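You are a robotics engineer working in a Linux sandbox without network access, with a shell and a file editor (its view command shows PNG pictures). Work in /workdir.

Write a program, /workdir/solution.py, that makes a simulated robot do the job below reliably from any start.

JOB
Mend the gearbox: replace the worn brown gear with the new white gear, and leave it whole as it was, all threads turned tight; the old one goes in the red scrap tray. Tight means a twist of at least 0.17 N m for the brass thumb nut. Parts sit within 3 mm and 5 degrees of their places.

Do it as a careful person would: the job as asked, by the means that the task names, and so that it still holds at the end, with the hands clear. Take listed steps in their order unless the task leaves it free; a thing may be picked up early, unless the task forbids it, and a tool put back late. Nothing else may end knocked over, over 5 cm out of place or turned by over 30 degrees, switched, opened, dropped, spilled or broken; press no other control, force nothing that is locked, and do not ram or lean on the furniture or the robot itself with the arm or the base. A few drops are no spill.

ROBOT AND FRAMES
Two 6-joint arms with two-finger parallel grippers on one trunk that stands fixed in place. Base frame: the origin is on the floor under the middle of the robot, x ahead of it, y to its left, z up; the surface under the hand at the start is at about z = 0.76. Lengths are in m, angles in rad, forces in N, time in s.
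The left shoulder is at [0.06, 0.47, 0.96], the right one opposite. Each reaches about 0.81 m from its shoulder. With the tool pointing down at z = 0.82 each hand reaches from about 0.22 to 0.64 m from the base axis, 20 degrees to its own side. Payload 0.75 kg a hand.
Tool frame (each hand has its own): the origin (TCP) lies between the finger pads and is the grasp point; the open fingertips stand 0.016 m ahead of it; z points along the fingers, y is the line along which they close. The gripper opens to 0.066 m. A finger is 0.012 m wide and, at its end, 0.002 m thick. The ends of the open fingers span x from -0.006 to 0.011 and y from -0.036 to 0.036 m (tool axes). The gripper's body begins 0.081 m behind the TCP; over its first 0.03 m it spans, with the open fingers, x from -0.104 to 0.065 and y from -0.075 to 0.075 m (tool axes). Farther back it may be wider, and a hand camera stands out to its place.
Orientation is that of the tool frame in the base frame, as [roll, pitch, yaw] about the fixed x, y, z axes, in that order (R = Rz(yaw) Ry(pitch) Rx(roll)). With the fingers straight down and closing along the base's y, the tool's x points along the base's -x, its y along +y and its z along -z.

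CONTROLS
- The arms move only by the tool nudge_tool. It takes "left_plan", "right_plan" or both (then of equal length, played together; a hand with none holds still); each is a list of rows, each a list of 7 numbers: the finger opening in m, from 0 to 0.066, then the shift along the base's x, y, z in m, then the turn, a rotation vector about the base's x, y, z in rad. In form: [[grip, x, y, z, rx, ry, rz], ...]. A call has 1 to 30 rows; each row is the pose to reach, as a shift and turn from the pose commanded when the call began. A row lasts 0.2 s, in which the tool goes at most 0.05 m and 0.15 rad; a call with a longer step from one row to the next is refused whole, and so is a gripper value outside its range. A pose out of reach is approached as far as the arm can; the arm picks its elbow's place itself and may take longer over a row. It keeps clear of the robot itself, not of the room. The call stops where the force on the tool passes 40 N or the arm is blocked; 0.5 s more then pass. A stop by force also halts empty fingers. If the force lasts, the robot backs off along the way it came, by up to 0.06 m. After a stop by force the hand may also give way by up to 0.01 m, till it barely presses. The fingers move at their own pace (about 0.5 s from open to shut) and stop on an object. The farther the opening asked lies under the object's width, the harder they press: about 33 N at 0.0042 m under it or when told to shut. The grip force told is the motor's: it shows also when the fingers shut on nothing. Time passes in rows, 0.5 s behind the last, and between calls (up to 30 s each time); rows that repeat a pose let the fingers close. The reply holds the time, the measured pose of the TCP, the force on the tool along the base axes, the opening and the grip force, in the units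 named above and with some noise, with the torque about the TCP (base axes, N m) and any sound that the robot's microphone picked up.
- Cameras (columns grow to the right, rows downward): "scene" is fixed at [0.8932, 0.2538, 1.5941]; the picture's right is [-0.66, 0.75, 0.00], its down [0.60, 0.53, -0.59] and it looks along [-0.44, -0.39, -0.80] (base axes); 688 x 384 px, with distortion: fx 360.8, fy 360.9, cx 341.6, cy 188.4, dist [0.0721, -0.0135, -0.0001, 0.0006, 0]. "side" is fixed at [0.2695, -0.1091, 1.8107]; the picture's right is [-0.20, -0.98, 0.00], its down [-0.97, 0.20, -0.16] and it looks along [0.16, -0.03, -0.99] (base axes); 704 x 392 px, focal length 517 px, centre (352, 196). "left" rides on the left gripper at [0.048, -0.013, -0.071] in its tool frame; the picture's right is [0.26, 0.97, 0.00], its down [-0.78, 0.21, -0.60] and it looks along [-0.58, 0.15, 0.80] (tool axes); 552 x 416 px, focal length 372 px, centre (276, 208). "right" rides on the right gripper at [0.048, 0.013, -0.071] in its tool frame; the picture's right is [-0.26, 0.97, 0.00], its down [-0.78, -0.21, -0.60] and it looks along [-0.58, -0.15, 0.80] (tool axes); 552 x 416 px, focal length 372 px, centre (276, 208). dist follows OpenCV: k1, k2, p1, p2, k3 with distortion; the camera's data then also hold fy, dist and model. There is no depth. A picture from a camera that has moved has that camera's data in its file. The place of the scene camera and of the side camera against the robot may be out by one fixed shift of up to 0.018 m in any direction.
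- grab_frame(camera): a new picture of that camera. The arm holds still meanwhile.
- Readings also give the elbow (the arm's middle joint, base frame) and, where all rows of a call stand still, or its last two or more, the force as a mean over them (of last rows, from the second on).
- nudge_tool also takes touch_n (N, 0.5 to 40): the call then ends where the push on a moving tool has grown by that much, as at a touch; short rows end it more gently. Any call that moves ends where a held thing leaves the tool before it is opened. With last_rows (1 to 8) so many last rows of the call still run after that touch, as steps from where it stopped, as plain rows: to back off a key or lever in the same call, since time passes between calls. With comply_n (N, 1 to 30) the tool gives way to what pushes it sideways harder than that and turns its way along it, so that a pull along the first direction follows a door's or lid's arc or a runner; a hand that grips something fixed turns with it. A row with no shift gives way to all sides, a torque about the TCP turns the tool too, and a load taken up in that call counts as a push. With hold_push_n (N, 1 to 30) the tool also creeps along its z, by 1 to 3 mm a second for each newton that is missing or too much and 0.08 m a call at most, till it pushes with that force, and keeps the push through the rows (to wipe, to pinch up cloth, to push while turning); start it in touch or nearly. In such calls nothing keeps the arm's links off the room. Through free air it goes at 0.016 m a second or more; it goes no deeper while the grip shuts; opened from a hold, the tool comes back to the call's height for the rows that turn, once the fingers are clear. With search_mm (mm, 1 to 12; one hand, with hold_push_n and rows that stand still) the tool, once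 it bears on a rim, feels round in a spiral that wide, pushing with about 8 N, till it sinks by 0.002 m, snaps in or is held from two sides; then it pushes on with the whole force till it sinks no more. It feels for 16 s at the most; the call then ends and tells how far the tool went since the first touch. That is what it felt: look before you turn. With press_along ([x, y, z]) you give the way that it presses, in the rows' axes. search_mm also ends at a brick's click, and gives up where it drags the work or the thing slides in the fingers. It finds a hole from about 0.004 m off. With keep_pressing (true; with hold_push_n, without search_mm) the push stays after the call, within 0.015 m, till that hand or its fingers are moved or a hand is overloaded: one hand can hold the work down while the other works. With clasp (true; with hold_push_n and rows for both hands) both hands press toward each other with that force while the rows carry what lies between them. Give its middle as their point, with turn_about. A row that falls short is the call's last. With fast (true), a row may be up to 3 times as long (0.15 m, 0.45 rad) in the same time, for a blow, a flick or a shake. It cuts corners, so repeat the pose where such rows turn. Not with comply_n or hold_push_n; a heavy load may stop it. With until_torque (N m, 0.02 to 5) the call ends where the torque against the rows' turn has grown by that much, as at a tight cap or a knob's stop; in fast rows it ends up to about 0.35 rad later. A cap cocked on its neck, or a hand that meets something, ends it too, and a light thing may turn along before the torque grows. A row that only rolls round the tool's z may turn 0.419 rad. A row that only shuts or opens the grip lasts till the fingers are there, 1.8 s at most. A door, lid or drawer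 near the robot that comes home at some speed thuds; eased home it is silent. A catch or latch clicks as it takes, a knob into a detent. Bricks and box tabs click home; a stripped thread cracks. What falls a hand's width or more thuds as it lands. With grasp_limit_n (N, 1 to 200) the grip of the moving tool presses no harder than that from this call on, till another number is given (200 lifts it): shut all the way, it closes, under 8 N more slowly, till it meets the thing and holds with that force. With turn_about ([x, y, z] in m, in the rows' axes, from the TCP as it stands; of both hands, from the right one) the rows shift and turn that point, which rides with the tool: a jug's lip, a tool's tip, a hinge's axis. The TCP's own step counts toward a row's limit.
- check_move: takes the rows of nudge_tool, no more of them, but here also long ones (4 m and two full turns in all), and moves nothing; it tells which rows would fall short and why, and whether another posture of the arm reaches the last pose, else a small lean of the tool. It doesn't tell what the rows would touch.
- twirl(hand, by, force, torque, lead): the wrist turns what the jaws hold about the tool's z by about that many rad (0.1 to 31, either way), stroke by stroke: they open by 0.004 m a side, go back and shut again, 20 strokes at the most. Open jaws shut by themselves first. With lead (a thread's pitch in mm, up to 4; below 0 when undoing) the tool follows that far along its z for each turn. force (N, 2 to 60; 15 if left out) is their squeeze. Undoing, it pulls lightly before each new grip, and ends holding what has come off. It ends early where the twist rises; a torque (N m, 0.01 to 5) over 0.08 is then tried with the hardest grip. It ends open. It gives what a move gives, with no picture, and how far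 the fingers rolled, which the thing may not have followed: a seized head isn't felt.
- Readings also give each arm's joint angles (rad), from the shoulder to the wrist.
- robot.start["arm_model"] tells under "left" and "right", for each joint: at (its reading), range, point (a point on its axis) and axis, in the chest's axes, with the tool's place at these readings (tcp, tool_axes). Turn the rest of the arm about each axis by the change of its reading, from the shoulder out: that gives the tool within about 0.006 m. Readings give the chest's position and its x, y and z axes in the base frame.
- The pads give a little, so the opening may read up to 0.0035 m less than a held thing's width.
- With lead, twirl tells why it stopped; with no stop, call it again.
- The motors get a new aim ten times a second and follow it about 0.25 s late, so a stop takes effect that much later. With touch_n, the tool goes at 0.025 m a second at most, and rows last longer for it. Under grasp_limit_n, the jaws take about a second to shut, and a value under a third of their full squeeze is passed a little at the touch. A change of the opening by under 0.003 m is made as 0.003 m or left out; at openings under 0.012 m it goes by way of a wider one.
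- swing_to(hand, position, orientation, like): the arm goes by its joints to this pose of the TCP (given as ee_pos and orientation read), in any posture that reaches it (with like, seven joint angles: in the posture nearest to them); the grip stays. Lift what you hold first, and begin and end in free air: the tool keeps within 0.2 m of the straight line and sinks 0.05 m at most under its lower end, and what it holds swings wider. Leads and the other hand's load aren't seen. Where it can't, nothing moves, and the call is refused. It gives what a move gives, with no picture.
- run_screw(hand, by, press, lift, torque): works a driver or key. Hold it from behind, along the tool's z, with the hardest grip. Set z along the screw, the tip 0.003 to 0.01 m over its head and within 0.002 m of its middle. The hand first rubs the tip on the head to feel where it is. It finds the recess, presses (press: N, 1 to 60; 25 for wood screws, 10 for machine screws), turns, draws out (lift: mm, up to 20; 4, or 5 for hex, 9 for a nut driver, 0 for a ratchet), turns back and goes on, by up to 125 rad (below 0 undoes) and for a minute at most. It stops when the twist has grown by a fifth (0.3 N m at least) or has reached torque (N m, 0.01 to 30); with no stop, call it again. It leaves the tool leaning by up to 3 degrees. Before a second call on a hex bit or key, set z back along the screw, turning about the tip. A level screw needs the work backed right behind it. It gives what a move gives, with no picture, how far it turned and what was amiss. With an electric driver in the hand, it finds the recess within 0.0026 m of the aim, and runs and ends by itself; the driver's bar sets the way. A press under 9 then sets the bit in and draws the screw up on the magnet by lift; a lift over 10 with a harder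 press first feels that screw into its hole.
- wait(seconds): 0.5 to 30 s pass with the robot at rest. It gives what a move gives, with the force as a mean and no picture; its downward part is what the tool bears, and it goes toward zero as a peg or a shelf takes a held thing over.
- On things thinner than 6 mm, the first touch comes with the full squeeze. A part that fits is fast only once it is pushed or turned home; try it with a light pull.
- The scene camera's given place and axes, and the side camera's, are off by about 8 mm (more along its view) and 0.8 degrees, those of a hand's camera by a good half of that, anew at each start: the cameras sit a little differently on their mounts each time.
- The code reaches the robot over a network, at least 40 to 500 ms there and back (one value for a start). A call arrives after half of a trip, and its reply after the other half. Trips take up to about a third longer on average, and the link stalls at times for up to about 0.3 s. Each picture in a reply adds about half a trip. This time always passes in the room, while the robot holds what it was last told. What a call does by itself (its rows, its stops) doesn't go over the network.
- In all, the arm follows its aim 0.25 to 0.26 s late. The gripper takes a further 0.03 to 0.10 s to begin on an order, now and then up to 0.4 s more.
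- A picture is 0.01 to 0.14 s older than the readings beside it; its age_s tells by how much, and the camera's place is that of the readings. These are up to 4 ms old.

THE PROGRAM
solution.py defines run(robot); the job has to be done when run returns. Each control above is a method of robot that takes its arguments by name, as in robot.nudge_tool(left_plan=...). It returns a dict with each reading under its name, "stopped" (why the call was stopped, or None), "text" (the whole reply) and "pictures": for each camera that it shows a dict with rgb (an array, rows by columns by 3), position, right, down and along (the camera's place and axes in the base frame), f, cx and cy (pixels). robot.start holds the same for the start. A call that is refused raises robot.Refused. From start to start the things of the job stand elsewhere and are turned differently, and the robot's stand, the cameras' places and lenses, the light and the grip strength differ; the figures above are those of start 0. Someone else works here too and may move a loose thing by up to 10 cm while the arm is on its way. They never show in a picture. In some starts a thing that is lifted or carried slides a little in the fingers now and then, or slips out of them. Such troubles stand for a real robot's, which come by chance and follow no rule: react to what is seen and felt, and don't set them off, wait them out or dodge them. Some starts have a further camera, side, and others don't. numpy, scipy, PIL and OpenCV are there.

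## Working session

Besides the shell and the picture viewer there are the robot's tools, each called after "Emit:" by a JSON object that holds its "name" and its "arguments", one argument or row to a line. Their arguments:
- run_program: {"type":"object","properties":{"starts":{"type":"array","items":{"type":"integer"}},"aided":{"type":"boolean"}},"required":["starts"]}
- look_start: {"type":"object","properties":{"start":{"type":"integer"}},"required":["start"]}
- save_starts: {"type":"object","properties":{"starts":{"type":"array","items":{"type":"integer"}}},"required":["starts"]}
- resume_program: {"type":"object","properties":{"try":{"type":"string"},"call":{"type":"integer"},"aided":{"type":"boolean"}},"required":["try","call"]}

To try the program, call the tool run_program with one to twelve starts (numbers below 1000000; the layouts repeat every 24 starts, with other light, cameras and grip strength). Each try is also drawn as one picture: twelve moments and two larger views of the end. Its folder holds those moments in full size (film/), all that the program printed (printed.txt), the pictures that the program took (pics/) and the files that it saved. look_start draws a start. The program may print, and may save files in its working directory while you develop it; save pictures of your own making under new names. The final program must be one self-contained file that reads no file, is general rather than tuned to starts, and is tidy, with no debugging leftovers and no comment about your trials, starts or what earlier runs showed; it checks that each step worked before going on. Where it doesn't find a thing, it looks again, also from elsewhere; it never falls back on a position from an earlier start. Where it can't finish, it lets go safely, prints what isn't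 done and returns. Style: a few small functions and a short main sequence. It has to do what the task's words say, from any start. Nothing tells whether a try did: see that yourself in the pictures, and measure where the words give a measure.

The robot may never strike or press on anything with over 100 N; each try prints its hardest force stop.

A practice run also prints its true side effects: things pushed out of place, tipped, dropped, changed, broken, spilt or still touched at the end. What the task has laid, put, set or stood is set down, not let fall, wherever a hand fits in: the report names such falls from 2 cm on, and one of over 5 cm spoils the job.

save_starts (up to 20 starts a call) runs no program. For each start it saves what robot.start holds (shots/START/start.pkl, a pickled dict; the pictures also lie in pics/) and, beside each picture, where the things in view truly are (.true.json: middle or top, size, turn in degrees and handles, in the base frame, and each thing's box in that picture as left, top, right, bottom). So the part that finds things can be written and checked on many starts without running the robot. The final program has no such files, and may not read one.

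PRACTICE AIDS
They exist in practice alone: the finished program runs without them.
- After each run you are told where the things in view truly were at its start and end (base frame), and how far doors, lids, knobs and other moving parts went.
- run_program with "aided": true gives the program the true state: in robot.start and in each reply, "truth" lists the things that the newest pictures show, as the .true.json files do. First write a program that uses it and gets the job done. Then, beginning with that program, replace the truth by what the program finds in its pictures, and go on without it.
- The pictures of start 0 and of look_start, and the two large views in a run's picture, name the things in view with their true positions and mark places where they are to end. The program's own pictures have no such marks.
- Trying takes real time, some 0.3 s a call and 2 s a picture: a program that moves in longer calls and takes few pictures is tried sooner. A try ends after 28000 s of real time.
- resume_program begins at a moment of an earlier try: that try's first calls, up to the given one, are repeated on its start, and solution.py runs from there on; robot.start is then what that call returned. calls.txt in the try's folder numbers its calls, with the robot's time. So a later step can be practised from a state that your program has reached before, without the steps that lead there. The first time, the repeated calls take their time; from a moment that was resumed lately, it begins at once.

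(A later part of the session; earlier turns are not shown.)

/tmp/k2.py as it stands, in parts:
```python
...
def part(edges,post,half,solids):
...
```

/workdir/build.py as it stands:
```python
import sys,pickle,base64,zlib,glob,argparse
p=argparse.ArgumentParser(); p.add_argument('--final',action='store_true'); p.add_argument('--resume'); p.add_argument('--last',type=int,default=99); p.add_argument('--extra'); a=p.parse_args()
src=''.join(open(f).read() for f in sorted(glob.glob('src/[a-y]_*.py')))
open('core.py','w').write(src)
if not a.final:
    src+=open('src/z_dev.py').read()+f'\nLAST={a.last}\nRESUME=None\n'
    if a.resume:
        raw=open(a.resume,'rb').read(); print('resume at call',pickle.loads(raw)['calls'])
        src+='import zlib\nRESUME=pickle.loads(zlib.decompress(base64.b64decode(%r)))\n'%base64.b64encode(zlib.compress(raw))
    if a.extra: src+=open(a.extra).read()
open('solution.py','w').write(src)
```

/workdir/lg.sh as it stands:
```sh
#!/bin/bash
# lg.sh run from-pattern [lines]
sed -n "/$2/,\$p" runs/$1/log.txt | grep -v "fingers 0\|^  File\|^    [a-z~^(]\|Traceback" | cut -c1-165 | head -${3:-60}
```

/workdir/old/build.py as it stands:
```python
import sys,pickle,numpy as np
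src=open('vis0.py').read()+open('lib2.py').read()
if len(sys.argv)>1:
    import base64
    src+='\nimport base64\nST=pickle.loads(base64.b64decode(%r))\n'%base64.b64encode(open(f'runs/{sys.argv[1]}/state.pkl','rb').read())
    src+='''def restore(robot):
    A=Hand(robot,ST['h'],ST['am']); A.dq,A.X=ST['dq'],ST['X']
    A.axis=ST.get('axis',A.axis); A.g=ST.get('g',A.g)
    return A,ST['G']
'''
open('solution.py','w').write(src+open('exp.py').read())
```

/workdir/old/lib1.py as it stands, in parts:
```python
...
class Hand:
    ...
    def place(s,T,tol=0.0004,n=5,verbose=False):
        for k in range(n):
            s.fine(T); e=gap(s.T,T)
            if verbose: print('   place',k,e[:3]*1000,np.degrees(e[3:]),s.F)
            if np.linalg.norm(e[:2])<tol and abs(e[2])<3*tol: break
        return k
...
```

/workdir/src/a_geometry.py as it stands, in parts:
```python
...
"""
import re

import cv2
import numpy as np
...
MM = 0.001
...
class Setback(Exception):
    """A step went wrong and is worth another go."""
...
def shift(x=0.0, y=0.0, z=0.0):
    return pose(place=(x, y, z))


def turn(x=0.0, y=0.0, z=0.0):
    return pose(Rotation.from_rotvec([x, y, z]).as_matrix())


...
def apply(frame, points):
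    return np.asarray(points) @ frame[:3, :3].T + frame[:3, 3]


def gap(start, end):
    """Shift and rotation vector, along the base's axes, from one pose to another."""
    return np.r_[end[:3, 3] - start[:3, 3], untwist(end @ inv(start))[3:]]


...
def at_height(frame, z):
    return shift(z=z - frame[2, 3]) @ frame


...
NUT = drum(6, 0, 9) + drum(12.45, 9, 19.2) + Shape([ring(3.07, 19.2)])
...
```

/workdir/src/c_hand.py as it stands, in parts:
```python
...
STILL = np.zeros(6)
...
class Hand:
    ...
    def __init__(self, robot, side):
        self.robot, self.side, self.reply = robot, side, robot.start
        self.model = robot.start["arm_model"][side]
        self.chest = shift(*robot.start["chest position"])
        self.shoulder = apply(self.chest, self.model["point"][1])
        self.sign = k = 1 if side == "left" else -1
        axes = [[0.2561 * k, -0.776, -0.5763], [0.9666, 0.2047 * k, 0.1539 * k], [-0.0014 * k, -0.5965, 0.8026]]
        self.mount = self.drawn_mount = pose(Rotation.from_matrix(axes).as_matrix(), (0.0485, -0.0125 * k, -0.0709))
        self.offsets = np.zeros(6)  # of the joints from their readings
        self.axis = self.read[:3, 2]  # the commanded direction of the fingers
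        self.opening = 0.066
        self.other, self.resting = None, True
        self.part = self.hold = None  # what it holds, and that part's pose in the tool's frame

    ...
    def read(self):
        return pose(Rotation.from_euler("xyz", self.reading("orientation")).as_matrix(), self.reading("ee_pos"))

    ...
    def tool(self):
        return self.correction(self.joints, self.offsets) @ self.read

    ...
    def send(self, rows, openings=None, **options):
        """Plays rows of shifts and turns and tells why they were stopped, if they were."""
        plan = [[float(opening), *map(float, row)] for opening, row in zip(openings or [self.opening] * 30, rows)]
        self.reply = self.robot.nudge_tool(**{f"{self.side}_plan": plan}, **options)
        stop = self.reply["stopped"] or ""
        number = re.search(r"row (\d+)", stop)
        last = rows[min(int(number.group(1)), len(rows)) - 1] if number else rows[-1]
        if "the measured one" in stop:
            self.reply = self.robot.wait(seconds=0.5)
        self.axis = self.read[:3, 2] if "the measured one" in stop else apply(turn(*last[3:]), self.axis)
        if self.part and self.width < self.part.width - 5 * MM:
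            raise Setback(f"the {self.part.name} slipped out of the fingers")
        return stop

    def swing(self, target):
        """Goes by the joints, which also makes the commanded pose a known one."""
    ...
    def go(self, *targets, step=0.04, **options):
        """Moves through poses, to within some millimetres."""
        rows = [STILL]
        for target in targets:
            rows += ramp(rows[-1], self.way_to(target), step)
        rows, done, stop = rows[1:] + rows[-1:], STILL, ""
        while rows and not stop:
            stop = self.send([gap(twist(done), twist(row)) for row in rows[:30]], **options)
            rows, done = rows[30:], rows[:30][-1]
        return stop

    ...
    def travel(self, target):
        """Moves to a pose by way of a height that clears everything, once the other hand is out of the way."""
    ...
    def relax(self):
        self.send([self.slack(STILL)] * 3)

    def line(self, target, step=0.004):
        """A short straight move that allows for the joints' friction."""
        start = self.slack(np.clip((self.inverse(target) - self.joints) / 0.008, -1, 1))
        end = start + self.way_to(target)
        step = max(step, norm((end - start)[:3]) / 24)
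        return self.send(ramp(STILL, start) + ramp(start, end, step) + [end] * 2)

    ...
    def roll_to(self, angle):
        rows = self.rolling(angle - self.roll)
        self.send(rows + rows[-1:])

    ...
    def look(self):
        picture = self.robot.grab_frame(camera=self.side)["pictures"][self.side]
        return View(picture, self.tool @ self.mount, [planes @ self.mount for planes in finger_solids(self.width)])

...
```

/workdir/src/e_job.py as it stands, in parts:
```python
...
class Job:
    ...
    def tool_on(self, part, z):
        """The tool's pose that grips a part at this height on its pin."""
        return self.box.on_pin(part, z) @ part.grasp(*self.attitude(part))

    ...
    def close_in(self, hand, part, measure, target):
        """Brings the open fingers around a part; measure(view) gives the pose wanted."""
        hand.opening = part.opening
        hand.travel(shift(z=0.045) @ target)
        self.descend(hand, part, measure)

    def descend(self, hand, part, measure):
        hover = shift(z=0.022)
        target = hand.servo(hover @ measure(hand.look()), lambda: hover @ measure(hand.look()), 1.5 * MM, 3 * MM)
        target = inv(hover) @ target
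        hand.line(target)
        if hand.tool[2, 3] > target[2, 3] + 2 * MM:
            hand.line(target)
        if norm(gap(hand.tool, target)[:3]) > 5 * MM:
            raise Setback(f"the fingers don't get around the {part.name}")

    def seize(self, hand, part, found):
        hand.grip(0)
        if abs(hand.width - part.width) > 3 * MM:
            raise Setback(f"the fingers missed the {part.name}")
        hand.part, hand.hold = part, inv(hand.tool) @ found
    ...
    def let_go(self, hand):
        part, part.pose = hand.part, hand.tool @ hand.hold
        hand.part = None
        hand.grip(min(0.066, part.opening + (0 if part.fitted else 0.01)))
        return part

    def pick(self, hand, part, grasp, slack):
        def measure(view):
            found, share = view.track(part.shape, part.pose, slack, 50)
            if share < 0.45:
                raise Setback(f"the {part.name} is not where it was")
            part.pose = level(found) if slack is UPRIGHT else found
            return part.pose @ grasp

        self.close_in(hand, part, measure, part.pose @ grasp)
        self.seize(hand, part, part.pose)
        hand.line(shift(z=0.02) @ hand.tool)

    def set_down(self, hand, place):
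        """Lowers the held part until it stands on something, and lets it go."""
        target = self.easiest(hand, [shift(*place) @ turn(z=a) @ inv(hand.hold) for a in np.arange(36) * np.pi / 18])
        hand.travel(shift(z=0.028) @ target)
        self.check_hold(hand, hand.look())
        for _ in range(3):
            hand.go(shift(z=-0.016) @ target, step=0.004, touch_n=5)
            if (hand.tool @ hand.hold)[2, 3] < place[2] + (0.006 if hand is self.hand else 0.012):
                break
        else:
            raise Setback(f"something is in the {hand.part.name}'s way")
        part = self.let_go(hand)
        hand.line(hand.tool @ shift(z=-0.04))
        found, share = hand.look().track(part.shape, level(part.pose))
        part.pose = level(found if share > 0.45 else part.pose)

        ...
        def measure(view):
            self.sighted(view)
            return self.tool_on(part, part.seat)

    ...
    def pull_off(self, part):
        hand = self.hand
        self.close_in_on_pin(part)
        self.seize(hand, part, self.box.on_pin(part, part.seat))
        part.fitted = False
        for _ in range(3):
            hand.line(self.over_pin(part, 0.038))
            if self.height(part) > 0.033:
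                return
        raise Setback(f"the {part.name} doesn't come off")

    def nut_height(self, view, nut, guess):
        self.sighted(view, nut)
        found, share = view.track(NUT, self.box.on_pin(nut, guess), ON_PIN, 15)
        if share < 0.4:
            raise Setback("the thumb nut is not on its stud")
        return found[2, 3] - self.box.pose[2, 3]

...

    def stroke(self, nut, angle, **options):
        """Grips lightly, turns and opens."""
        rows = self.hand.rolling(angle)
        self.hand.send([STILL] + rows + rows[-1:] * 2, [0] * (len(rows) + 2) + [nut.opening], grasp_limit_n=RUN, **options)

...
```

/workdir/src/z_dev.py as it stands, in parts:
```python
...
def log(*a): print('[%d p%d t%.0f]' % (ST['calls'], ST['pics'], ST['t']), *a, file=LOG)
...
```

View /workdir/start0/pics/000_scene.png

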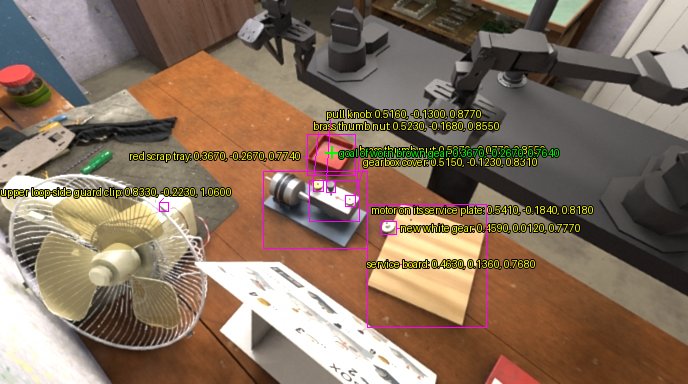

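```bash
cd /workdir && python - <<'EOF'
import re
p='src/c_hand.py'; s=open(p).read()
s=s.replace('''        self.axis = self.read[:3, 2]  # the commanded direction of the fingers
''','''        self.axis = None  # the commanded direction of the fingers, as long as it is known
''')
old=s[s.index('        stop = self.reply["stopped"] or ""'):s.index('        if self.part and self.width <')]
s=s.replace(old,'''        stop = self.reply["stopped"]
        self.axis = None if stop or self.axis is None else apply(turn(*rows[-1][3:]), self.axis)
''')
s=s.replace('''rows, done, stop = rows[1:] + rows[-1:], STILL, ""''','''rows, done, stop = rows[1:] + rows[-1:], STILL, None''')
open(p,'w').write(s)
p='src/a_geometry.py'; s=open(p).read()
s=s.replace('import re\n\n','')
open(p,'w').write(s)
p='src/e_job.py'; s=open(p).read()
s=s.replace('''        hand.travel(shift(z=0.045) @ target)
        self.descend(hand, part, measure)

    def descend(self, hand, part, measure):
        hover = shift(z=0.022)
''','''        hand.travel(shift(z=0.05) @ target)
        self.descend(hand, part, measure, target)

    def descend(self, hand, part, measure, target):
        hover = shift(z=0.022)
        hand.swing(shift(z=0.05) @ target)
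''')
old=s[s.index('        for _ in range(3):\n            hand.go(shift(z=-0.016)'):s.index('        part = self.let_go(hand)\n        hand.line(hand.tool @')]
s=s.replace(old,'''        hand.line(target)
        for _ in range(5):
            before = hand.tool[2, 3]
            hand.line(at_height(target, before - 9 * MM), step=0.002)
            if hand.tool[2, 3] > before - 3.5 * MM:
                break
        if (hand.tool @ hand.hold)[2, 3] > place[2] + (0.006 if hand is self.hand else 0.015):
            raise Setback(f"something is in the {hand.part.name}'s way")
        hand.relax()
''')
old=s[s.index('        hand = self.hand\n        hand.relax()\n        hand.roll_to(roll)'):s.index('    def stroke(')]
s=s.replace(old,'''        def measure(view):
            nonlocal height
            height = self.nut_height(view, nut, height)
            return self.tool_on(nut, height) @ turn(z=roll)

        hand = self.hand
        hand.relax()
        if hand.axis is not None:
            hand.roll_to(roll)
            miss = gap(hand.tool, measure(hand.look()))
            log("   NUT %.2f" % (height / MM), miss[:3] / MM, np.degrees(miss[3:]))
            if norm(miss[:2]) < 3.5 * MM and abs(miss[2]) < 3 * MM:
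                return height
        hand.line(shift(z=0.025) @ hand.tool)
        self.descend(hand, nut, measure, self.tool_on(nut, height) @ turn(z=roll))
        hand.relax()
        return height

''')
open(p,'w').write(s)
EOF
python build.py && python -c "import solution" && grep -n "def centre_on" -A22 src/e_job.py
```

```text
231:    def centre_on(self, nut, roll, height):
232-        """Rolls the open fingers, brings them back around a nut if they have strayed, and tells its height."""
233-        def measure(view):
234-            nonlocal height
235-            height = self.nut_height(view, nut, height)
236-            return self.tool_on(nut, height) @ turn(z=roll)
237-
238-        hand = self.hand
239-        hand.relax()
240-        if hand.axis is not None:
241-            hand.roll_to(roll)
242-            miss = gap(hand.tool, measure(hand.look()))
243-            log("   NUT %.2f" % (height / MM), miss[:3] / MM, np.degrees(miss[3:]))
244-            if norm(miss[:2]) < 3.5 * MM and abs(miss[2]) < 3 * MM:
245-                return height
246-        hand.line(shift(z=0.025) @ hand.tool)
247-        self.descend(hand, nut, measure, self.tool_on(nut, height) @ turn(z=roll))
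248-        hand.relax()
249-        return height
250-
251-    def stroke(self, nut, angle, **options):
252-        """Grips lightly, turns and opens."""
253-        rows = self.hand.rolling(angle)
```

Emit:
{"name": "run_program", "arguments": {
  "starts": [2,1,18,0],
  "aided": true
}}

```text
start 2: the program ran to its end; ended at 1107 s after 615 calls; force stops 0; side effects: none; picture: runs/022_start2/film.png
truly, at the start (base frame, m): motor on its service plate middle [0.488, -0.214, 0.818], turned -102.0 degrees; new white gear middle [0.37, 0.162, 0.779], turned 35.0 degrees; gearbox cover middle [0.487, -0.147, 0.831], turned -102.0 degrees; brass thumb nut middle [0.496, -0.102, 0.855], turned -102.0 degrees; brass thumb nut middle [0.477, -0.192, 0.855], turned -102.0 degrees; pull knob middle [0.485, -0.155, 0.877], turned -102.0 degrees; red scrap tray top [0.323, -0.223, 0.764], turned -98.0 degrees; red scrap tray middle [0.323, -0.223, 0.774], turned -98.0 degrees; service board middle [0.408, 0.227, 0.768], turned -84.0 degrees
truly, at the end (base frame, m): motor on its service plate middle [0.487, -0.214, 0.818], turned -102.0 degrees; new white gear middle [0.484, -0.155, 0.818], turned 34.0 degrees; gearbox cover middle [0.486, -0.147, 0.831], turned -102.0 degrees; brass thumb nut middle [0.495, -0.102, 0.855], turned 122.0 degrees; brass thumb nut middle [0.477, -0.192, 0.855], turned 139.0 degrees; pull knob middle [0.401, -0.399, 0.773], turned 7.0 degrees; worn brown gear middle [0.334, -0.214, 0.774], turned -138.0 degrees; red scrap tray top [0.324, -0.223, 0.764], turned -98.0 degrees; red scrap tray middle [0.324, -0.223, 0.774], turned -98.0 degrees; taped splice middle [0.714, -0.407, 0.765], turned -90.0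 degrees; test block lid middle [0.573, 0.45, 0.79], turned to -0.0 degrees (shut 0.0, open 100.0); new white capacitor middle [0.531, 0.687, 0.769], turned -70.0 degrees; quick-connect test block middle [0.58, 0.45, 0.781], turned -90.0 degrees; service board middle [0.408, 0.227, 0.768], turned -84.0 degrees; red motor lead middle [0.755, -0.297, 0.832]
truly, parts that move: test block lid turns from 0 (shut) to 100 (open) degrees: -0 at the start, -0 to -0 on the way, -0 at the end; meter test key slides from 0 (shut) to 2 (open) mm: -0 at the start, -0 to -0 on the way, -0 at the end; upper loop-side guard clip turns from 0 (shut) to 80 (open) degrees: 80 at the start, 80 to 80 on the way, 80 at the end; fan head turns from 0 (shut) to 35 (open) degrees: 0.1 at the start, 0.1 to 0.1 on the way, 0.1 at the end
FAILED in step 13 Setback('the knob is not where it was')

start 1: the program ran to its end; ended at 924 s after 393 calls; force stops 0; side effects: gearbox cover is still touched; picture: runs/022_start1/film.png
truly, at the start (base frame, m): motor on its service plate middle [0.493, 0.029, 0.818], turned -79.0 degrees; new white gear middle [0.473, 0.279, 0.779], turned 102.0 degrees; gearbox cover middle [0.466, 0.09, 0.831], turned -79.0 degrees; brass thumb nut middle [0.457, 0.135, 0.855], turned -79.0 degrees; brass thumb nut middle [0.475, 0.045, 0.855], turned -79.0 degrees; pull knob middle [0.467, 0.082, 0.877], turned -79.0 degrees; red scrap tray top [0.323, -0.037, 0.764], turned -82.0 degrees; red scrap tray middle [0.323, -0.037, 0.774], turned -82.0 degrees; service board middle [0.412, 0.361, 0.768], turned -71.0 degrees; leaflet middle [0.723, 0.323, 0.893], turned -85.0 degrees
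truly, at the end (base frame, m): motor on its service plate middle [0.493, 0.029, 0.818], turned -79.0 degrees; new white gear middle [0.467, 0.082, 0.818], turned 44.0 degrees; gearbox cover middle [0.467, 0.071, 0.883], turned -78.0 degrees; brass thumb nut middle [0.292, 0.207, 0.769], turned 176.0 degrees; brass thumb nut middle [0.318, 0.152, 0.769], turned 150.0 degrees; pull knob middle [0.317, 0.058, 0.77], turned -33.0 degrees; worn brown gear middle [0.33, -0.048, 0.774], turned -50.0 degrees; red scrap tray top [0.323, -0.037, 0.764], turned -82.0 degrees; red scrap tray middle [0.323, -0.037, 0.774], turned -82.0 degrees; service board middle [0.412, 0.361, 0.768], turned -71.0 degrees; red motor lead middle [0.755, -0.097, 0.832]; leaflet middle [0.723, 0.323, 0.893], turned -85.0 degrees; upper loop-side guard clip middle [0.783, 0.027, 1.06], turned to 80.0 degrees (shut 0.0, open 80.0); fan head middle [0.82, -0.104, 0.861], turned to 0.1 degrees (shut 0.0, open 35.0); taped splice middle [0.714, -0.207, 0.765], turned -90.0 degrees
truly, parts that move: test block lid turns from 0 (shut) to 100 (open) degrees: -0 at the start, -0 to -0 on the way, -0 at the end; upper loop-side guard clip turns from 0 (shut) to 80 (open) degrees: 80 at the start, 80 to 80 on the way, 80 at the end; fan head turns from 0 (shut) to 35 (open) degrees: 0.1 at the start, 0.1 to 0.1 on the way, 0.1 at the end; lower loop-side guard clip turns from 0 (shut) to 80 (open) degrees: 80 at the start, 80 to 80 on the way, 80 at the end; fan rotor turns from 0 (shut) to 360 (open) degrees: -0.1 at the start, -0.1 to -0.1 on the way, -0.1 at the end
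FAILED in step 10 Setback("the cover doesn't go on")

start 18: the program ran to its end; ended at 1338 s after 732 calls; force stops 0; side effects: none; picture: runs/022_start18/film.png
truly, at the start (base frame, m): motor on its service plate middle [0.532, -0.154, 0.818], turned -88.0 degrees; new white gear middle [0.408, 0.127, 0.779], turned 137.0 degrees; gearbox cover middle [0.515, -0.089, 0.831], turned -88.0 degrees; brass thumb nut middle [0.513, -0.043, 0.855], turned -88.0 degrees; brass thumb nut middle [0.517, -0.135, 0.855], turned -88.0 degrees; pull knob middle [0.515, -0.097, 0.877], turned -88.0 degrees; red scrap tray top [0.371, -0.191, 0.764], turned -83.0 degrees; red scrap tray middle [0.371, -0.191, 0.774], turned -83.0 degrees; service board middle [0.473, 0.222, 0.768], turned -98.0 degrees
truly, at the end (base frame, m): motor on its service plate middle [0.544, -0.146, 0.818], turned -95.0 degrees; new white gear middle [0.533, -0.088, 0.818], turned 144.0 degrees; gearbox cover middle [0.534, -0.079, 0.831], turned -95.0 degrees; brass thumb nut middle [0.538, -0.034, 0.855], turned 113.0 degrees; brass thumb nut middle [0.531, -0.126, 0.855], turned 151.0 degrees; pull knob middle [0.314, -0.3, 0.773], turned -151.0 degrees; red scrap tray top [0.372, -0.191, 0.764], turned -83.0 degrees; red scrap tray middle [0.372, -0.191, 0.774], turned -83.0 degrees; taped splice middle [0.764, -0.407, 0.765], turned -90.0 degrees; red motor lead middle [0.805, -0.297, 0.832]; test block lid middle [0.623, 0.45, 0.79], turned to -0.0 degrees (shut 0.0, open 100.0); new white capacitor middle [0.581, 0.687, 0.769], turned -70.0 degrees; quick-connect test block middle [0.63, 0.45, 0.781], turned -90.0 degrees; service board middle [0.473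, 0.222, 0.768], turned -98.0 degrees
truly, parts that move: test block lid turns from 0 (shut) to 100 (open) degrees: -0 at the start, -0 to -0 on the way, -0 at the end; upper loop-side guard clip turns from 0 (shut) to 80 (open) degrees: 80 at the start, 80 to 80 on the way, 80 at the end; fan head turns from 0 (shut) to 35 (open) degrees: 0.1 at the start, 0.1 to 0.1 on the way, 0.1 at the end; lower loop-side guard clip turns from 0 (shut) to 80 (open) degrees: 80 at the start, 80 to 80 on the way, 80 at the end
FAILED in step 13 Setback('the knob is not where it was')

start 0: the program ran to its end; ended at 670 s after 344 calls; force stops 0; side effects: none; picture: runs/022_start0/film.png
truly, at the start (base frame, m): motor on its service plate middle [0.541, -0.184, 0.818], turned -80.0 degrees; new white gear middle [0.459, 0.012, 0.777], turned -117.0 degrees; gearbox cover middle [0.515, -0.123, 0.831], turned -80.0 degrees; brass thumb nut middle [0.507, -0.077, 0.855], turned -80.0 degrees; brass thumb nut middle [0.523, -0.168, 0.855], turned -80.0 degrees; pull knob middle [0.516, -0.13, 0.877], turned -80.0 degrees; red scrap tray top [0.367, -0.267, 0.764], turned -76.0 degrees; red scrap tray middle [0.367, -0.267, 0.774], turned -76.0 degrees; service board middle [0.463, 0.136, 0.768], turned -73.0 degrees; upper loop-side guard clip middle [0.833, -0.223, 1.06], turned to 80.0 degrees (shut 0.0, open 80.0)
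truly, at the end (base frame, m): motor on its service plate middle [0.541, -0.184, 0.818], turned -80.0 degrees; new white gear middle [0.516, -0.13, 0.818], turned 10.0 degrees; clutch collar middle [0.329, -0.101, 0.766], turned -128.0 degrees; gearbox cover middle [0.404, -0.508, 0.775], turned 170.0 degrees; brass thumb nut middle [0.506, -0.457, 0.769], turned 140.0 degrees; brass thumb nut middle [0.579, -0.44, 0.769], turned 167.0 degrees; pull knob middle [0.366, -0.107, 0.773], turned -130.0 degrees; worn brown gear middle [0.376, -0.263, 0.774], turned -146.0 degrees; red scrap tray top [0.367, -0.267, 0.764], turned -76.0 degrees; service board middle [0.463, 0.136, 0.768], turned -73.0 degrees; red scrap tray middle [0.367, -0.267, 0.774], turned -76.0 degrees; new white capacitor middle [0.581, 0.637, 0.769], turned -70.0 degrees; test block lid middle [0.622, 0.4, 0.79], turned to -0.0 degrees (shut 0.0, open 100.0); quick-connect test block middle [0.63, 0.4, 0.781], turned -90.0 degrees; meter test key middle [0.608, 0.75, 0.798], slid to -0.0 (shut 0.0, open 0.002)
truly, parts that move: upper loop-side guard clip turns from 0 (shut) to 80 (open) degrees: 80 at the start, 80 to 80 on the way, 80 at the end; test block lid turns from 0 (shut) to 100 (open) degrees: -0 at the start, -0 to -0 on the way, -0 at the end; meter test key slides from 0 (shut) to 2 (open) mm: -0 at the start, -0 to -0 on the way, -0 at the end; fan head turns from 0 (shut) to 35 (open) degrees: 0.1 at the start, 0.1 to 0.1 on the way, 0.1 at the end; lower loop-side guard clip turns from 0 (shut) to 80 (open) degrees: 80 at the start, 80 to 80 on the way, 80 at the end; fan tilt joint turns from 0 (shut) to 25 (open) degrees: -0 at the start, -0 to -0 on the way, -0 at the end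; fan rotor turns from 0 (shut) to 360 (open) degrees: -0.1 at the start, -0.1 to -0.1 on the way, -0.1 at the end
FAILED in step 9 Setback('the collar is not where it was')
```

```bash
cd /workdir; grep -h "STEP\|DONE\|FAILED" runs/022_start18/log.txt; ./lg.sh 022_start2 "STEP 8" 200 | grep -v "track box"
```

```text
[0 p0 t0] STEP 0 prepare real 0 cpu 1
[34 p17 t62] STEP 1 stage new gear real 91 cpu 13
[57 p24 t105] STEP 2 take_off knob real 149 cpu 17
[79 p31 t149] STEP 3 take_off thumb nut real 204 cpu 18
[140 p48 t274] STEP 4 take_off thumb nut real 373 cpu 20
[247 p80 t472] STEP 5 take_off cover real 625 cpu 25
[268 p87 t514] STEP 6 take_off collar real 675 cpu 26
[289 p94 t554] STEP 7 scrap worn gear real 721 cpu 27
[316 p104 t603] STEP 8 put_on new gear real 774 cpu 28
[343 p114 t649] STEP 9 put_on collar real 838 cpu 29
[364 p121 t687] STEP 10 put_on cover real 891 cpu 30
[392 p131 t738] STEP 11 put_on thumb nut real 975 cpu 31
[549 p170 t1021] STEP 12 put_on thumb nut real 1420 cpu 37
[729 p217 t1333] STEP 13 put_on knob real 1899 cpu 47
[732 p218 t1338] FAILED in step 13 Setback('the knob is not where it was')
[267 p88 t515] STEP 8 put_on new gear real 700 cpu 28
[270 p89 t519]       track GEAR 0.84 at [342.9 -33.4 758.9] tilt 0.0 yaw -21.7
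[271 p89 t522]     settle miss [ 0.6 -1.9 -0.1] r W [343.5 -35.3 808.4] z[0.1 0. ] F[-0.4 -0.5  3. ] w35.7
[272 p90 t522]       track GEAR 0.88 at [343.3 -33.4 758.2] tilt 0.1 yaw -21.6
[273 p90 t525]     settle miss [ 0.5 -0.1 -0.5] r W [343.8 -33.5 807.3] z[-0.1 -0.1] F[0.4 0.6 3.2] w35.7
[274 p91 t525]       track GEAR 0.89 at [343.4 -33.4 758.2] tilt 0.1 yaw -21.5
[275 p91 t528]     line miss [ 0.5 -0.8  0.2] r W [343.9 -34.2 786.1] z[ 0.1 -0.1] F[2.2 1.3 3. ] w35.7
[276 p91 t529]     grip r W [343.6 -34.1 786. ] z[ 0.  -0.1] F[-1.4 -2.6  3.8] w14.8 ff 32.9
[277 p92 t529]       fit GEAR 0.85 at [343.7 -33.9 757.7] tilt 0.1 yaw -21.5
[277 p92 t529]     hold [-0.25  0.09 28.25] tilt [0.02 0.02]
[278 p92 t532]     line miss [1.1 2.5 2.9] r W [344.7 -31.6 808.8] z[0.  0.3] F[ 0.   0.5 -5.5] w14.8
[280 p93 t534]       fit GEAR 0.86 at [ 493.3 -148.3  920.2] tilt 2.1 yaw 3.3
[280 p93 t534]     hold [-0.29  0.06 28.33] tilt [0.01 0.08]
[281 p93 t538]     settle miss [-0.5  1.7  1.7] r G [ 6.7 -0.7 75.5] z[-0.1 -0.2] F[0.5 0.8 2.7] w14.8
[282 p94 t538]       fit GEAR 0.85 at [ 490.4 -152.7  890.5] tilt 0.1 yaw 4.3
[282 p94 t538]     hold [-0.31  0.04 28.36] tilt [0.   0.13]
[283 p94 t540]     settle miss [-0.9 -0.9 -0.8] r G [ 9.3 -0.6 61.1] z[ 0.2 -0. ] F[-2.2 -1.5  2.5] w14.8
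[284 p95 t540]       fit GEAR 0.84 at [ 489.8 -155.7  876.3] tilt 0.2 yaw 3.6
[284 p95 t540]     hold [-0.31  0.01 28.39] tilt [-0.02  0.18]
[285 p95 t543]     settle miss [0.2 0.5 0. ] r G [ 7.8  0.2 61.9] z[ 0.1 -0.3] F[-2.1 -1.4  2.4] w14.8
[286 p96 t543]       fit GEAR 0.82 at [ 490.7 -153.9  877.2] tilt 0.2 yaw 3.2
[286 p96 t543]     hold [-0.33 -0.01 28.44] tilt [-0.02  0.23]
[287 p96 t546]     line miss [-0.6  0.  -0.1] r G [ 8.5 -0.5 51.3] z[-0.1 -0.2] F[8.6 4.9 1.9] w14.8
[288 p96 t550]     line miss [ 0.1 -0.7  3.7] r G [ 9.   0.3 -8.9] z[-0.1 -0.1] F[2.3 2.  9.6] w14.8
[289 p96 t552]     grip r G [  9.9  -0.3 -12.8] z[ 0.1 -0.3] F[0.9 1.6 3.6] w35.7 ff 0.0
[291 p96 t556]     line miss [2.  2.1 0.8] r G [ 7.7  1.2 28.5] z[-0.1 -0.2] F[-0.3  1.1 -5.1] w35.7
[292 p97 t556]       match GEAR 0.84 at [ 490.6 -154.9  806.8] tilt 0.0 yaw -99.4
[292 p97 t556]    CONFIRM new gear [ 0.72 -0.04  1.5 ] 0.8444444444444444
[292 p97 t556] STEP 9 put_on collar real 747 cpu 29
[295 p98 t561]       track COLLAR 0.87 at [ 321.3 -338.8  758.3] tilt 0.0 yaw -149.9
[296 p98 t564]     settle miss [-0.2 -0.7 -1. ] r W [ 321.1 -339.4  797.9] z[-0.1  0.1] F[ 0.2 -0.2  3.8] w35.7
[297 p99 t564]       track COLLAR 0.83 at [ 321.1 -338.6  758.3] tilt 0.0 yaw -149.9
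[298 p99 t566]     line miss [ 0.9 -0.6  1. ] r W [ 322.  -339.2  777.9] z[0.  0.2] F[0.6 0.2 3.7] w35.7
[299 p99 t568]     grip r W [ 322.  -339.5  777.6] z[ 0.2 -0.2] F[3.7 1.1 7. ] w18.8 ff 32.5
[300 p100 t568]       fit COLLAR 0.82 at [ 321.8 -339.6  758.3] tilt 0.1 yaw -149.9
[300 p100 t568]     hold [ 0.26  0.06 19.27] tilt [-0.04 -0.3 ]
[301 p100 t570]     line miss [5.6 3.3 3.6] r W [ 327.5 -336.2  801.2] z[1.3 0.4] F[ 0.4 -0.7 -7. ] w18.8
[303 p101 t574]       fit COLLAR 0.80 at [ 495.5 -153.9  913.3] tilt 0.9 yaw -102.9
[303 p101 t574]     hold [ 0.22  0.   19.43] tilt [-0.03 -0.28]
[304 p101 t577]     settle miss [-1.   0.2 -2.4] r G [ 7.8 -1.1 62.5] z[ 0.3 -0.2] F[-2.2 -2.3  1.4] w18.8
[305 p102 t577]       fit COLLAR 0.82 at [ 489.7 -154.3  886.9] tilt 0.6 yaw -100.7
[305 p102 t577]     hold [ 0.29  0.03 19.34] tilt [-0.06 -0.28]
[306 p102 t580]     settle miss [ 0.3 -0.6  0.4] r G [ 8.3  0.4 53.2] z[-0.2  0.5] F[-0.6 -1.   1.6] w18.8
[307 p103 t580]       fit COLLAR 0.78 at [ 490.7 -155.3  877.4] tilt 0.2 yaw -101.9
[307 p103 t580]     hold [ 0.3   0.04 19.33] tilt [-0.09 -0.27]
[308 p103 t582]     settle miss [-1.2 -0.8 -1.3] r G [ 8.8 -1.1 51.6] z[ 0.2 -0.2] F[-5.5 -3.6  0.9] w18.8
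[309 p104 t582]       fit COLLAR 0.86 at [ 489.4 -155.4  875.4] tilt 0.6 yaw -101.4
[309 p104 t582]     hold [ 0.16 -0.03 19.61] tilt [-0.12 -0.29]
[310 p104 t585]     settle miss [1.3 0.8 1.6] r G [ 6.9  1.  54.7] z[-0.3  0.7] F[-0.1 -0.2  2.5] w18.8
[311 p105 t585]       fit COLLAR 0.86 at [ 492.1 -153.7  878.7] tilt 0.5 yaw -101.6
[311 p105 t585]     hold [ 0.25  0.02 19.43] tilt [-0.13 -0.29]
[312 p105 t588]     settle miss [-0.8 -0.8 -2. ] r G [ 8.7 -0.7 51. ] z[ 0.2 -0.1] F[-4.7 -3.4  1.2] w18.8
[313 p106 t588]       fit COLLAR 0.84 at [ 489.8 -155.4  875. ] tilt 0.5 yaw -102.2
[313 p106 t588]     hold [ 0.19 -0.03 19.57] tilt [-0.16 -0.28]
[314 p106 t591]     settle miss [0.9 1.  2. ] r G [ 6.7  0.5 55.1] z[-0.6  0.6] F[-1.7 -1.4  2.4] w18.8
[315 p107 t591]       fit COLLAR 0.82 at [ 491.5 -153.4  878.9] tilt 0.5 yaw -101.6
[315 p107 t591]     hold [ 0.25  0.02 19.42] tilt [-0.16 -0.27]
[316 p107 t594]     settle miss [-0.1  0.2 -0.3] r G [ 7.6 -0.2 52.6] z[-0.3  0.5] F[ 1.  -0.1  1.9] w18.8
[317 p108 t594]       fit COLLAR 0.84 at [ 490.6 -154.4  876.8] tilt 0.3 yaw -101.5
[317 p108 t594]     hold [ 0.22 -0.02 19.49] tilt [-0.16 -0.26]
[318 p108 t597]     line miss [ 0.1  0.8 -0.4] r G [ 7.1 -0.2 42.1] z[-0.2 -0. ] F[2.2 1.5 3.5] w18.8
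[319 p108 t600]     line miss [0.1 0.7 2.8] r G [ 7.1 -0.1  2.3] z[-0.2  0. ] F[3.2 4.  7.1] w18.8
[320 p108 t601]     grip r G [ 8.8 -1.3 -1.8] z[-0. -0.] F[1.9 0.8 2.7] w35.7 ff 0.1
[322 p108 t606]     line miss [ 2.4  0.5 -0.3] r G [ 7.7  1.3 37.7] z[ 0.1 -0. ] F[-0.6  1.  -5.9] w35.7
[323 p109 t606]       match COLLAR 0.78 at [ 490.7 -154.3  825.2] tilt 0.0 yaw -101.7
[323 p109 t606]    CONFIRM collar [-0.12 -0.08 -0.92] 0.782051282051282
[323 p109 t606] STEP 10 put_on cover real 811 cpu 31
[328 p111 t614]       track COVER 0.97 at [ 367.5 -551.9  758.8] tilt 0.2 yaw 169.6
[329 p111 t617]     settle miss [1.2 0.6 0.3] r W [ 368.6 -551.4  811.1] z[0.3 0.1] F[1.9 0.1 2.9] w65.8
[330 p112 t617]       track COVER 0.97 at [ 367.8 -551.7  758.4] tilt 0.1 yaw 169.6
[331 p112 t620]     line miss [-2.   0.8 -1.3] r W [ 365.9 -551.   787.1] z[-0.4  0.2] F[-0.4 -0.3  2.5] w65.8
[332 p112 t621]     grip r W [ 365.9 -551.2  786.9] z[-0.4  0.1] F[ 0.9 -0.3  4.8] w55.1 ff 33.2
[333 p113 t621]       fit COVER 0.84 at [ 367.9 -551.6  758.4] tilt 0.0 yaw 169.5
[333 p113 t621]     hold [-2.26 -0.05 28.44] tilt [0.42 0.01]
[334 p113 t624]     line miss [ 3.3 -1.6  1.1] r W [ 369.2 -552.8  808. ] z[-0.2 -0.2] F[-0.8 -0.1 -7.9] w55.1
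[336 p114 t628]       fit COVER 0.89 at [ 497.2 -158.7  906.3] tilt 1.6 yaw -101.8
[336 p114 t628]     hold [-2.15 -0.   28.4 ] tilt [ 0.37 -0.17]
[337 p114 t631]     settle miss [-2.8  1.1 -1.1] r G [ 9.5 -3.  44.8] z[0.4 0.2] F[1.8 1.5 3.1] w55.1
[338 p115 t631]       fit COVER 0.46 at [ 488.  -152.7  858.9] tilt 0.1 yaw -101.3
[338 p115 t631]       match COVER 0.90 at [ 487.6 -154.1  857.9] tilt 3.6 yaw -100.6
[338 p115 t631]     hold [-1.08 -0.08 30.24] tilt [-3.18  0.04]
[339 p115 t634]     settle miss [-0.7  0.9 -0.6] r G [10.1 -0.9 35.1] z[-3.2 -0.2] F[0.4 0.6 1.8] w55.1
[340 p116 t634]       fit COVER 0.86 at [ 489.7 -153.2  848.2] tilt 0.2 yaw -101.8
[340 p116 t634]     hold [-1.06 -0.04 30.28] tilt [-3.27 -0.03]
[341 p116 t637]     settle miss [ 0.  -0.9 -0.6] r G [11.7  0.2 35.1] z[-3.1  0.2] F[-1.7 -1.9  1. ] w55.1
[342 p117 t637]       fit COVER 0.86 at [ 490.6 -155.2  848.2] tilt 0.3 yaw -101.5
[342 p117 t637]     hold [-1.04 -0.03 30.28] tilt [-3.31 -0.04]
[343 p117 t640]     settle miss [0.3 0.3 0.4] r G [10.5  0.2 36.1] z[-3.3 -0.1] F[-1.3 -0.6  1.5] w55.1
[344 p118 t640]       fit COVER 0.87 at [ 490.8 -153.8  849.2] tilt 0.1 yaw -101.9
[344 p118 t640]     hold [-1.05 -0.02 30.27] tilt [-3.3  -0.08]
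[345 p118 t642]     line miss [-0.5 -0.6 -1.7] r G [11.4 -0.4 23.4] z[-3.1 -0.2] F[3.5 2.1 3.3] w55.1
[346 p118 t645]     line miss [0.7 0.2 3.2] r G [10.5  0.6  0.3] z[-3.5  0.4] F[5.3 3.7 7.9] w55.1
[347 p118 t646]     grip r G [11.4 -0.2 -2.9] z[-3.3  0.2] F[1.1 0.9 3. ] w66.1 ff 0.1
[349 p118 t651]     line miss [ 0.5  0.8 -3. ] r G [10.5 -0.  33.8] z[-3.3  0. ] F[ 0.   0.2 -5.3] w66.1
[350 p119 t651]       match COVER 0.82 at [ 491.  -153.9  813. ] tilt 0.2 yaw -101.7
[350 p119 t651]    CONFIRM cover [-0.04  0.01 -0.  ] 0.819672131147541
[350 p119 t651] STEP 11 put_on thumb nut real 875 cpu 32
[353 p120 t656]       track NUT 0.83 at [ 443.1 -460.8  759.9] tilt 0.0 yaw -139.8
[354 p120 t659]     settle miss [-1.2 -1.2 -1.3] r W [ 441.4 -461.9  805.1] z[2.7 0.1] F[-1.6  0.   2.5] w36.0
[355 p121 t659]       track NUT 0.84 at [ 442.8 -460.4  759.4] tilt 0.1 yaw -139.8
[356 p121 t662]     settle miss [ 0.8 -0.5  0.6] r W [ 443.  -460.8  806.5] z[ 3.  -0.3] F[ 2.3 -0.2  2.8] w36.0
[357 p122 t662]       track NUT 0.81 at [ 442.7 -460.4  759.3] tilt 0.0 yaw -139.8
[358 p122 t665]     line miss [ 0.2 -0.5  1.3] r W [ 442.3 -460.9  785.1] z[ 3.2 -0.3] F[2.3 0.1 3.2] w36.0
[359 p122 t666]     grip r W [ 441.6 -460.8  784.8] z[ 3.  -0.4] F[-6.1 -0.9  5.3] w23.8 ff 33.0
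[360 p123 t666]       fit NUT 0.75 at [ 442.  -460.6  759.2] tilt 0.1 yaw -139.8
[360 p123 t666]     hold [ 0.95  0.3  25.54] tilt [-3.07 -0.11]
[361 p123 t669]     line miss [-0.7  0.2 -0.8] r W [ 441.  -460.6  804. ] z[ 2.9 -0.2] F[-1.  -0.7 -6.5] w23.8
[363 p124 t672]       fit NUT 0.66 at [ 508.  -104.7  912.2] tilt 0.7 yaw -95.4
[363 p124 t672]     hold [ 0.8   0.28 26.2 ] tilt [-3.21 -0.13]
[364 p124 t675]     settle miss [ 0.  -1.8 -1.7] r G [-43.6   0.2  52. ] z[-2.2  2. ] F[-0.5 -0.4  2.3] w23.2
[365 p125 t675]       fit NUT 0.71 at [ 502.  -102.4  869.8] tilt 0.4 yaw -94.6
[365 p125 t675]     hold [ 1.11  0.39 25.73] tilt [-3.31 -0.17]
[366 p125 t678]     settle miss [ 0.5 -1.2 -2.4] r G [-44.5   0.7  38.9] z[-2.4  2.1] F[1.7 1.3 0.8] w23.2
[367 p126 t678]       fit NUT 0.80 at [ 501.6 -102.4  857.5] tilt 0.3 yaw -94.9
[367 p126 t678]     hold [ 1.23  0.4  25.49] tilt [-3.43 -0.17]
[368 p126 t681]     settle miss [-0.6  0.5  1.4] r G [-45.9  -0.6  42.5] z[-2.5  2.4] F[-3.7 -3.5  0.7] w23.2
[369 p127 t681]       fit NUT 0.78 at [ 501.2 -100.4  860.5] tilt 0.2 yaw -95.0
[369 p127 t681]     hold [ 1.23  0.4  25.52] tilt [-3.58 -0.17]
[370 p127 t684]     settle miss [-0.2  0.   0.3] r G [-45.5  -0.2  41.3] z[-2.9  2.3] F[-6.3 -6.6  0.1] w23.2
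[371 p128 t684]       fit NUT 0.81 at [ 501.4 -101.1  859.7] tilt 0.2 yaw -95.2
[371 p128 t684]     hold [ 1.23  0.43 25.54] tilt [-3.73 -0.17]
[372 p128 t687]     line miss [-1.2 -0.4  1.6] r G [-44.8  -1.   32.1] z[-2.8  2.1] F[3.7 5.1 8.3] w23.2
[373 p128 t688]     grip r G [-44.3  -1.1  28.3] z[-2.5  1.9] F[-0.8  0.6  3.5] w36.2 ff 0.0
[376 p129 t692]       track NUT 0.81 at [ 502.8 -100.6  849.6] tilt 0.1 yaw -101.6
[376 p129 t692]    NUT 6.73 [0.8  2.82 2.72] [0.18 0.31 0.66]
[377 p129 t697]     send {'grasp_limit_n': 15, 'hold_push_n': 4, 'press_along': [0, 0, -1]} r G [-44.5  -1.5  26.2] z[-2.7  2.5] F[-12.4 -10.5  -1.8] w35.7 M[ 0.02 -
[380 p130 t702]       track NUT 0.85 at [ 502.8 -100.6  849. ] tilt 0.1 yaw -101.6
[380 p130 t702]    NUT 6.23 [2.76 2.71 7.04] [-0.07  0.36  0.52]
[381 p130 t705]     line miss [1.2 1.3 0.9] r G [-43.9  -1.6  49.6] z[-2.6  2.4] F[ 0.6  2.  -4.4] w35.7
[383 p131 t706]       track NUT 0.85 at [ 502.8 -100.1  848.8] tilt 0.1 yaw -101.7
[384 p131 t709]     settle miss [ 0.8 -0.8  2.1] r G [-44.9   0.6  54.4] z[-2.3  1.9] F[3.6 2.8 2.7] w35.7
[385 p132 t709]       track NUT 0.86 at [ 502.7 -100.6  849. ] tilt 0.1 yaw -101.7
[386 p132 t712]     line miss [ 0.1 -1.3 -2.6] r G [-44.2   0.   27.8] z[-1.8  1.5] F[-0.7 -1.1  1.6] w35.7
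[388 p132 t718]     send {'grasp_limit_n': 15, 'hold_push_n': 4, 'press_along': [0, 0, -1]} r G [-46.5  -0.3  19.4] z[-2.6  2. ] F[1.7 0.4 2.2] w35.7 M[ 0.1  -0.05  
[391 p133 t723]       track NUT 0.83 at [ 503.1 -100.   848. ] tilt 0.1 yaw -101.7
[391 p133 t723]    NUT 5.09 [-1.87 -0.87  7.23] [-0.71  0.48  0.62]
[392 p133 t726]     line miss [1.7 1.2 1.7] r G [-48.3   2.7  49.1] z[-3.   2.1] F[-0.4 -0.4 -5.3] w35.7
[394 p134 t727]       track NUT 0.81 at [ 503.1 -100.4  847.1] tilt 0.1 yaw -101.7
[395 p134 t730]     settle miss [ 0.  -1.9 -1.3] r G [-43.7   0.   50.1] z[-1.7  1.6] F[-3.8 -3.7  2.5] w35.7
[396 p135 t730]       track NUT 0.84 at [ 502.8 -100.6  848.3] tilt 0.1 yaw -101.6
[397 p135 t733]     settle miss [-0.4  0.  -1.6] r G [-45.5  -0.7  50. ] z[-2.1  1.6] F[ 0.1 -0.9  2.4] w35.7
[398 p136 t733]       track NUT 0.87 at [ 502.8 -100.6  848.2] tilt 0.1 yaw -101.6
[399 p136 t736]     line miss [-0.2 -0.4  1.5] r G [-45.1  -0.4  31.1] z[-2.2  1.8] F[0.6 1.  3.1] w35.7
[401 p136 t742]     send {'grasp_limit_n': 15, 'hold_push_n': 4, 'press_along': [0, 0, -1]} r G [-45.9  -0.6  23.1] z[-2.7  2.3] F[-8.6 -8.4  0. ] w35.7 M[ 0.12 -0.0
[404 p137 t747]       track NUT 0.81 at [ 502.9 -100.5  847.3] tilt 0.1 yaw -101.7
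[404 p137 t747]    NUT 4.27 [-1.13 -0.24  5.25] [-0.62  0.79  0.9 ]
[405 p137 t750]     line miss [ 0.6  1.2 -2.2] r G [-47.3   1.   46.3] z[-2.9  2.3] F[ 0.6  0.2 -5.7] w35.7
[407 p138 t751]       track NUT 0.81 at [ 502.8 -100.4  847. ] tilt 0.1 yaw -101.6
[408 p138 t754]     settle miss [-0.4 -0.3 -0.8] r G [-45.1  -0.7  49.6] z[-2.1  1.5] F[4.8 2.5 2.7] w35.7
[409 p139 t754]       track NUT 0.86 at [ 502.7 -100.5  847.3] tilt 0.1 yaw -101.7
[410 p139 t756]     line miss [-0.2 -1.  -0.9] r G [-44.5  -0.3  27.7] z[-2.   1.6] F[-0.3 -0.1  3.9] w35.7
[412 p139 t762]     send {'grasp_limit_n': 15} r G [-45.1  -0.9  27.8] z[-1.9  1.8] F[-5.9 -4.9 -3.8] w35.7 M[ 0.11 -0.05  0.11] q6 2.69
[415 p140 t767]       track NUT 0.87 at [ 502.7 -100.7  846.7] tilt 0.1 yaw -101.6
[415 p140 t767]    NUT 3.55 [0.51 0.62 2.52] [ 0.22 -0.2   0.37]
[416 p140 t772]     send {'grasp_limit_n': 15} r G [-44.2  -1.5  26.4] z[-1.6  1.5] F[-2.8 -2.1 -1.2] w35.7 M[-0.09 -0.02  0.15] q6 2.69
[419 p141 t777]       track NUT 0.84 at [ 502.8 -100.7  845.9] tilt 0.1 yaw -101.7
[419 p141 t777]    NUT 2.76 [0.5  0.98 0.93] [ 0.39 -0.07  1.28]
[420 p141 t782]     send {'grasp_limit_n': 15} r G [-43.3  -1.6  26.3] z[-1.5  1.4] F[-7.5 -6.9 -3.2] w35.7 M[ 0.08 -0.05  0.17] q6 2.70
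[423 p142 t786]       track NUT 0.80 at [ 502.6 -100.7  844.8] tilt 0.1 yaw -101.7
[423 p142 t786]    NUT 1.67 [0.85 2.27 0.47] [ 0.45 -0.21  0.77]
[424 p142 t792]     send {'grasp_limit_n': 15} r G [-42.9  -2.3  26.1] z[-1.5  1.4] F[ 1.9  2.1 -1.7] w35.7 M[ 0.12 -0.04  0.14] q6 2.69
[427 p143 t796]       track NUT 0.80 at [ 501.6 -100.7  843.9] tilt 0.1 yaw -101.4
[427 p143 t796]    NUT 0.88 [ 1.25  2.64 -0.02] [ 0.61 -0.58  0.95]
[428 p143 t801]       STOP stopped in row 13 (right hand): the held thing left the tool; the commanded pose is now the measured one
```

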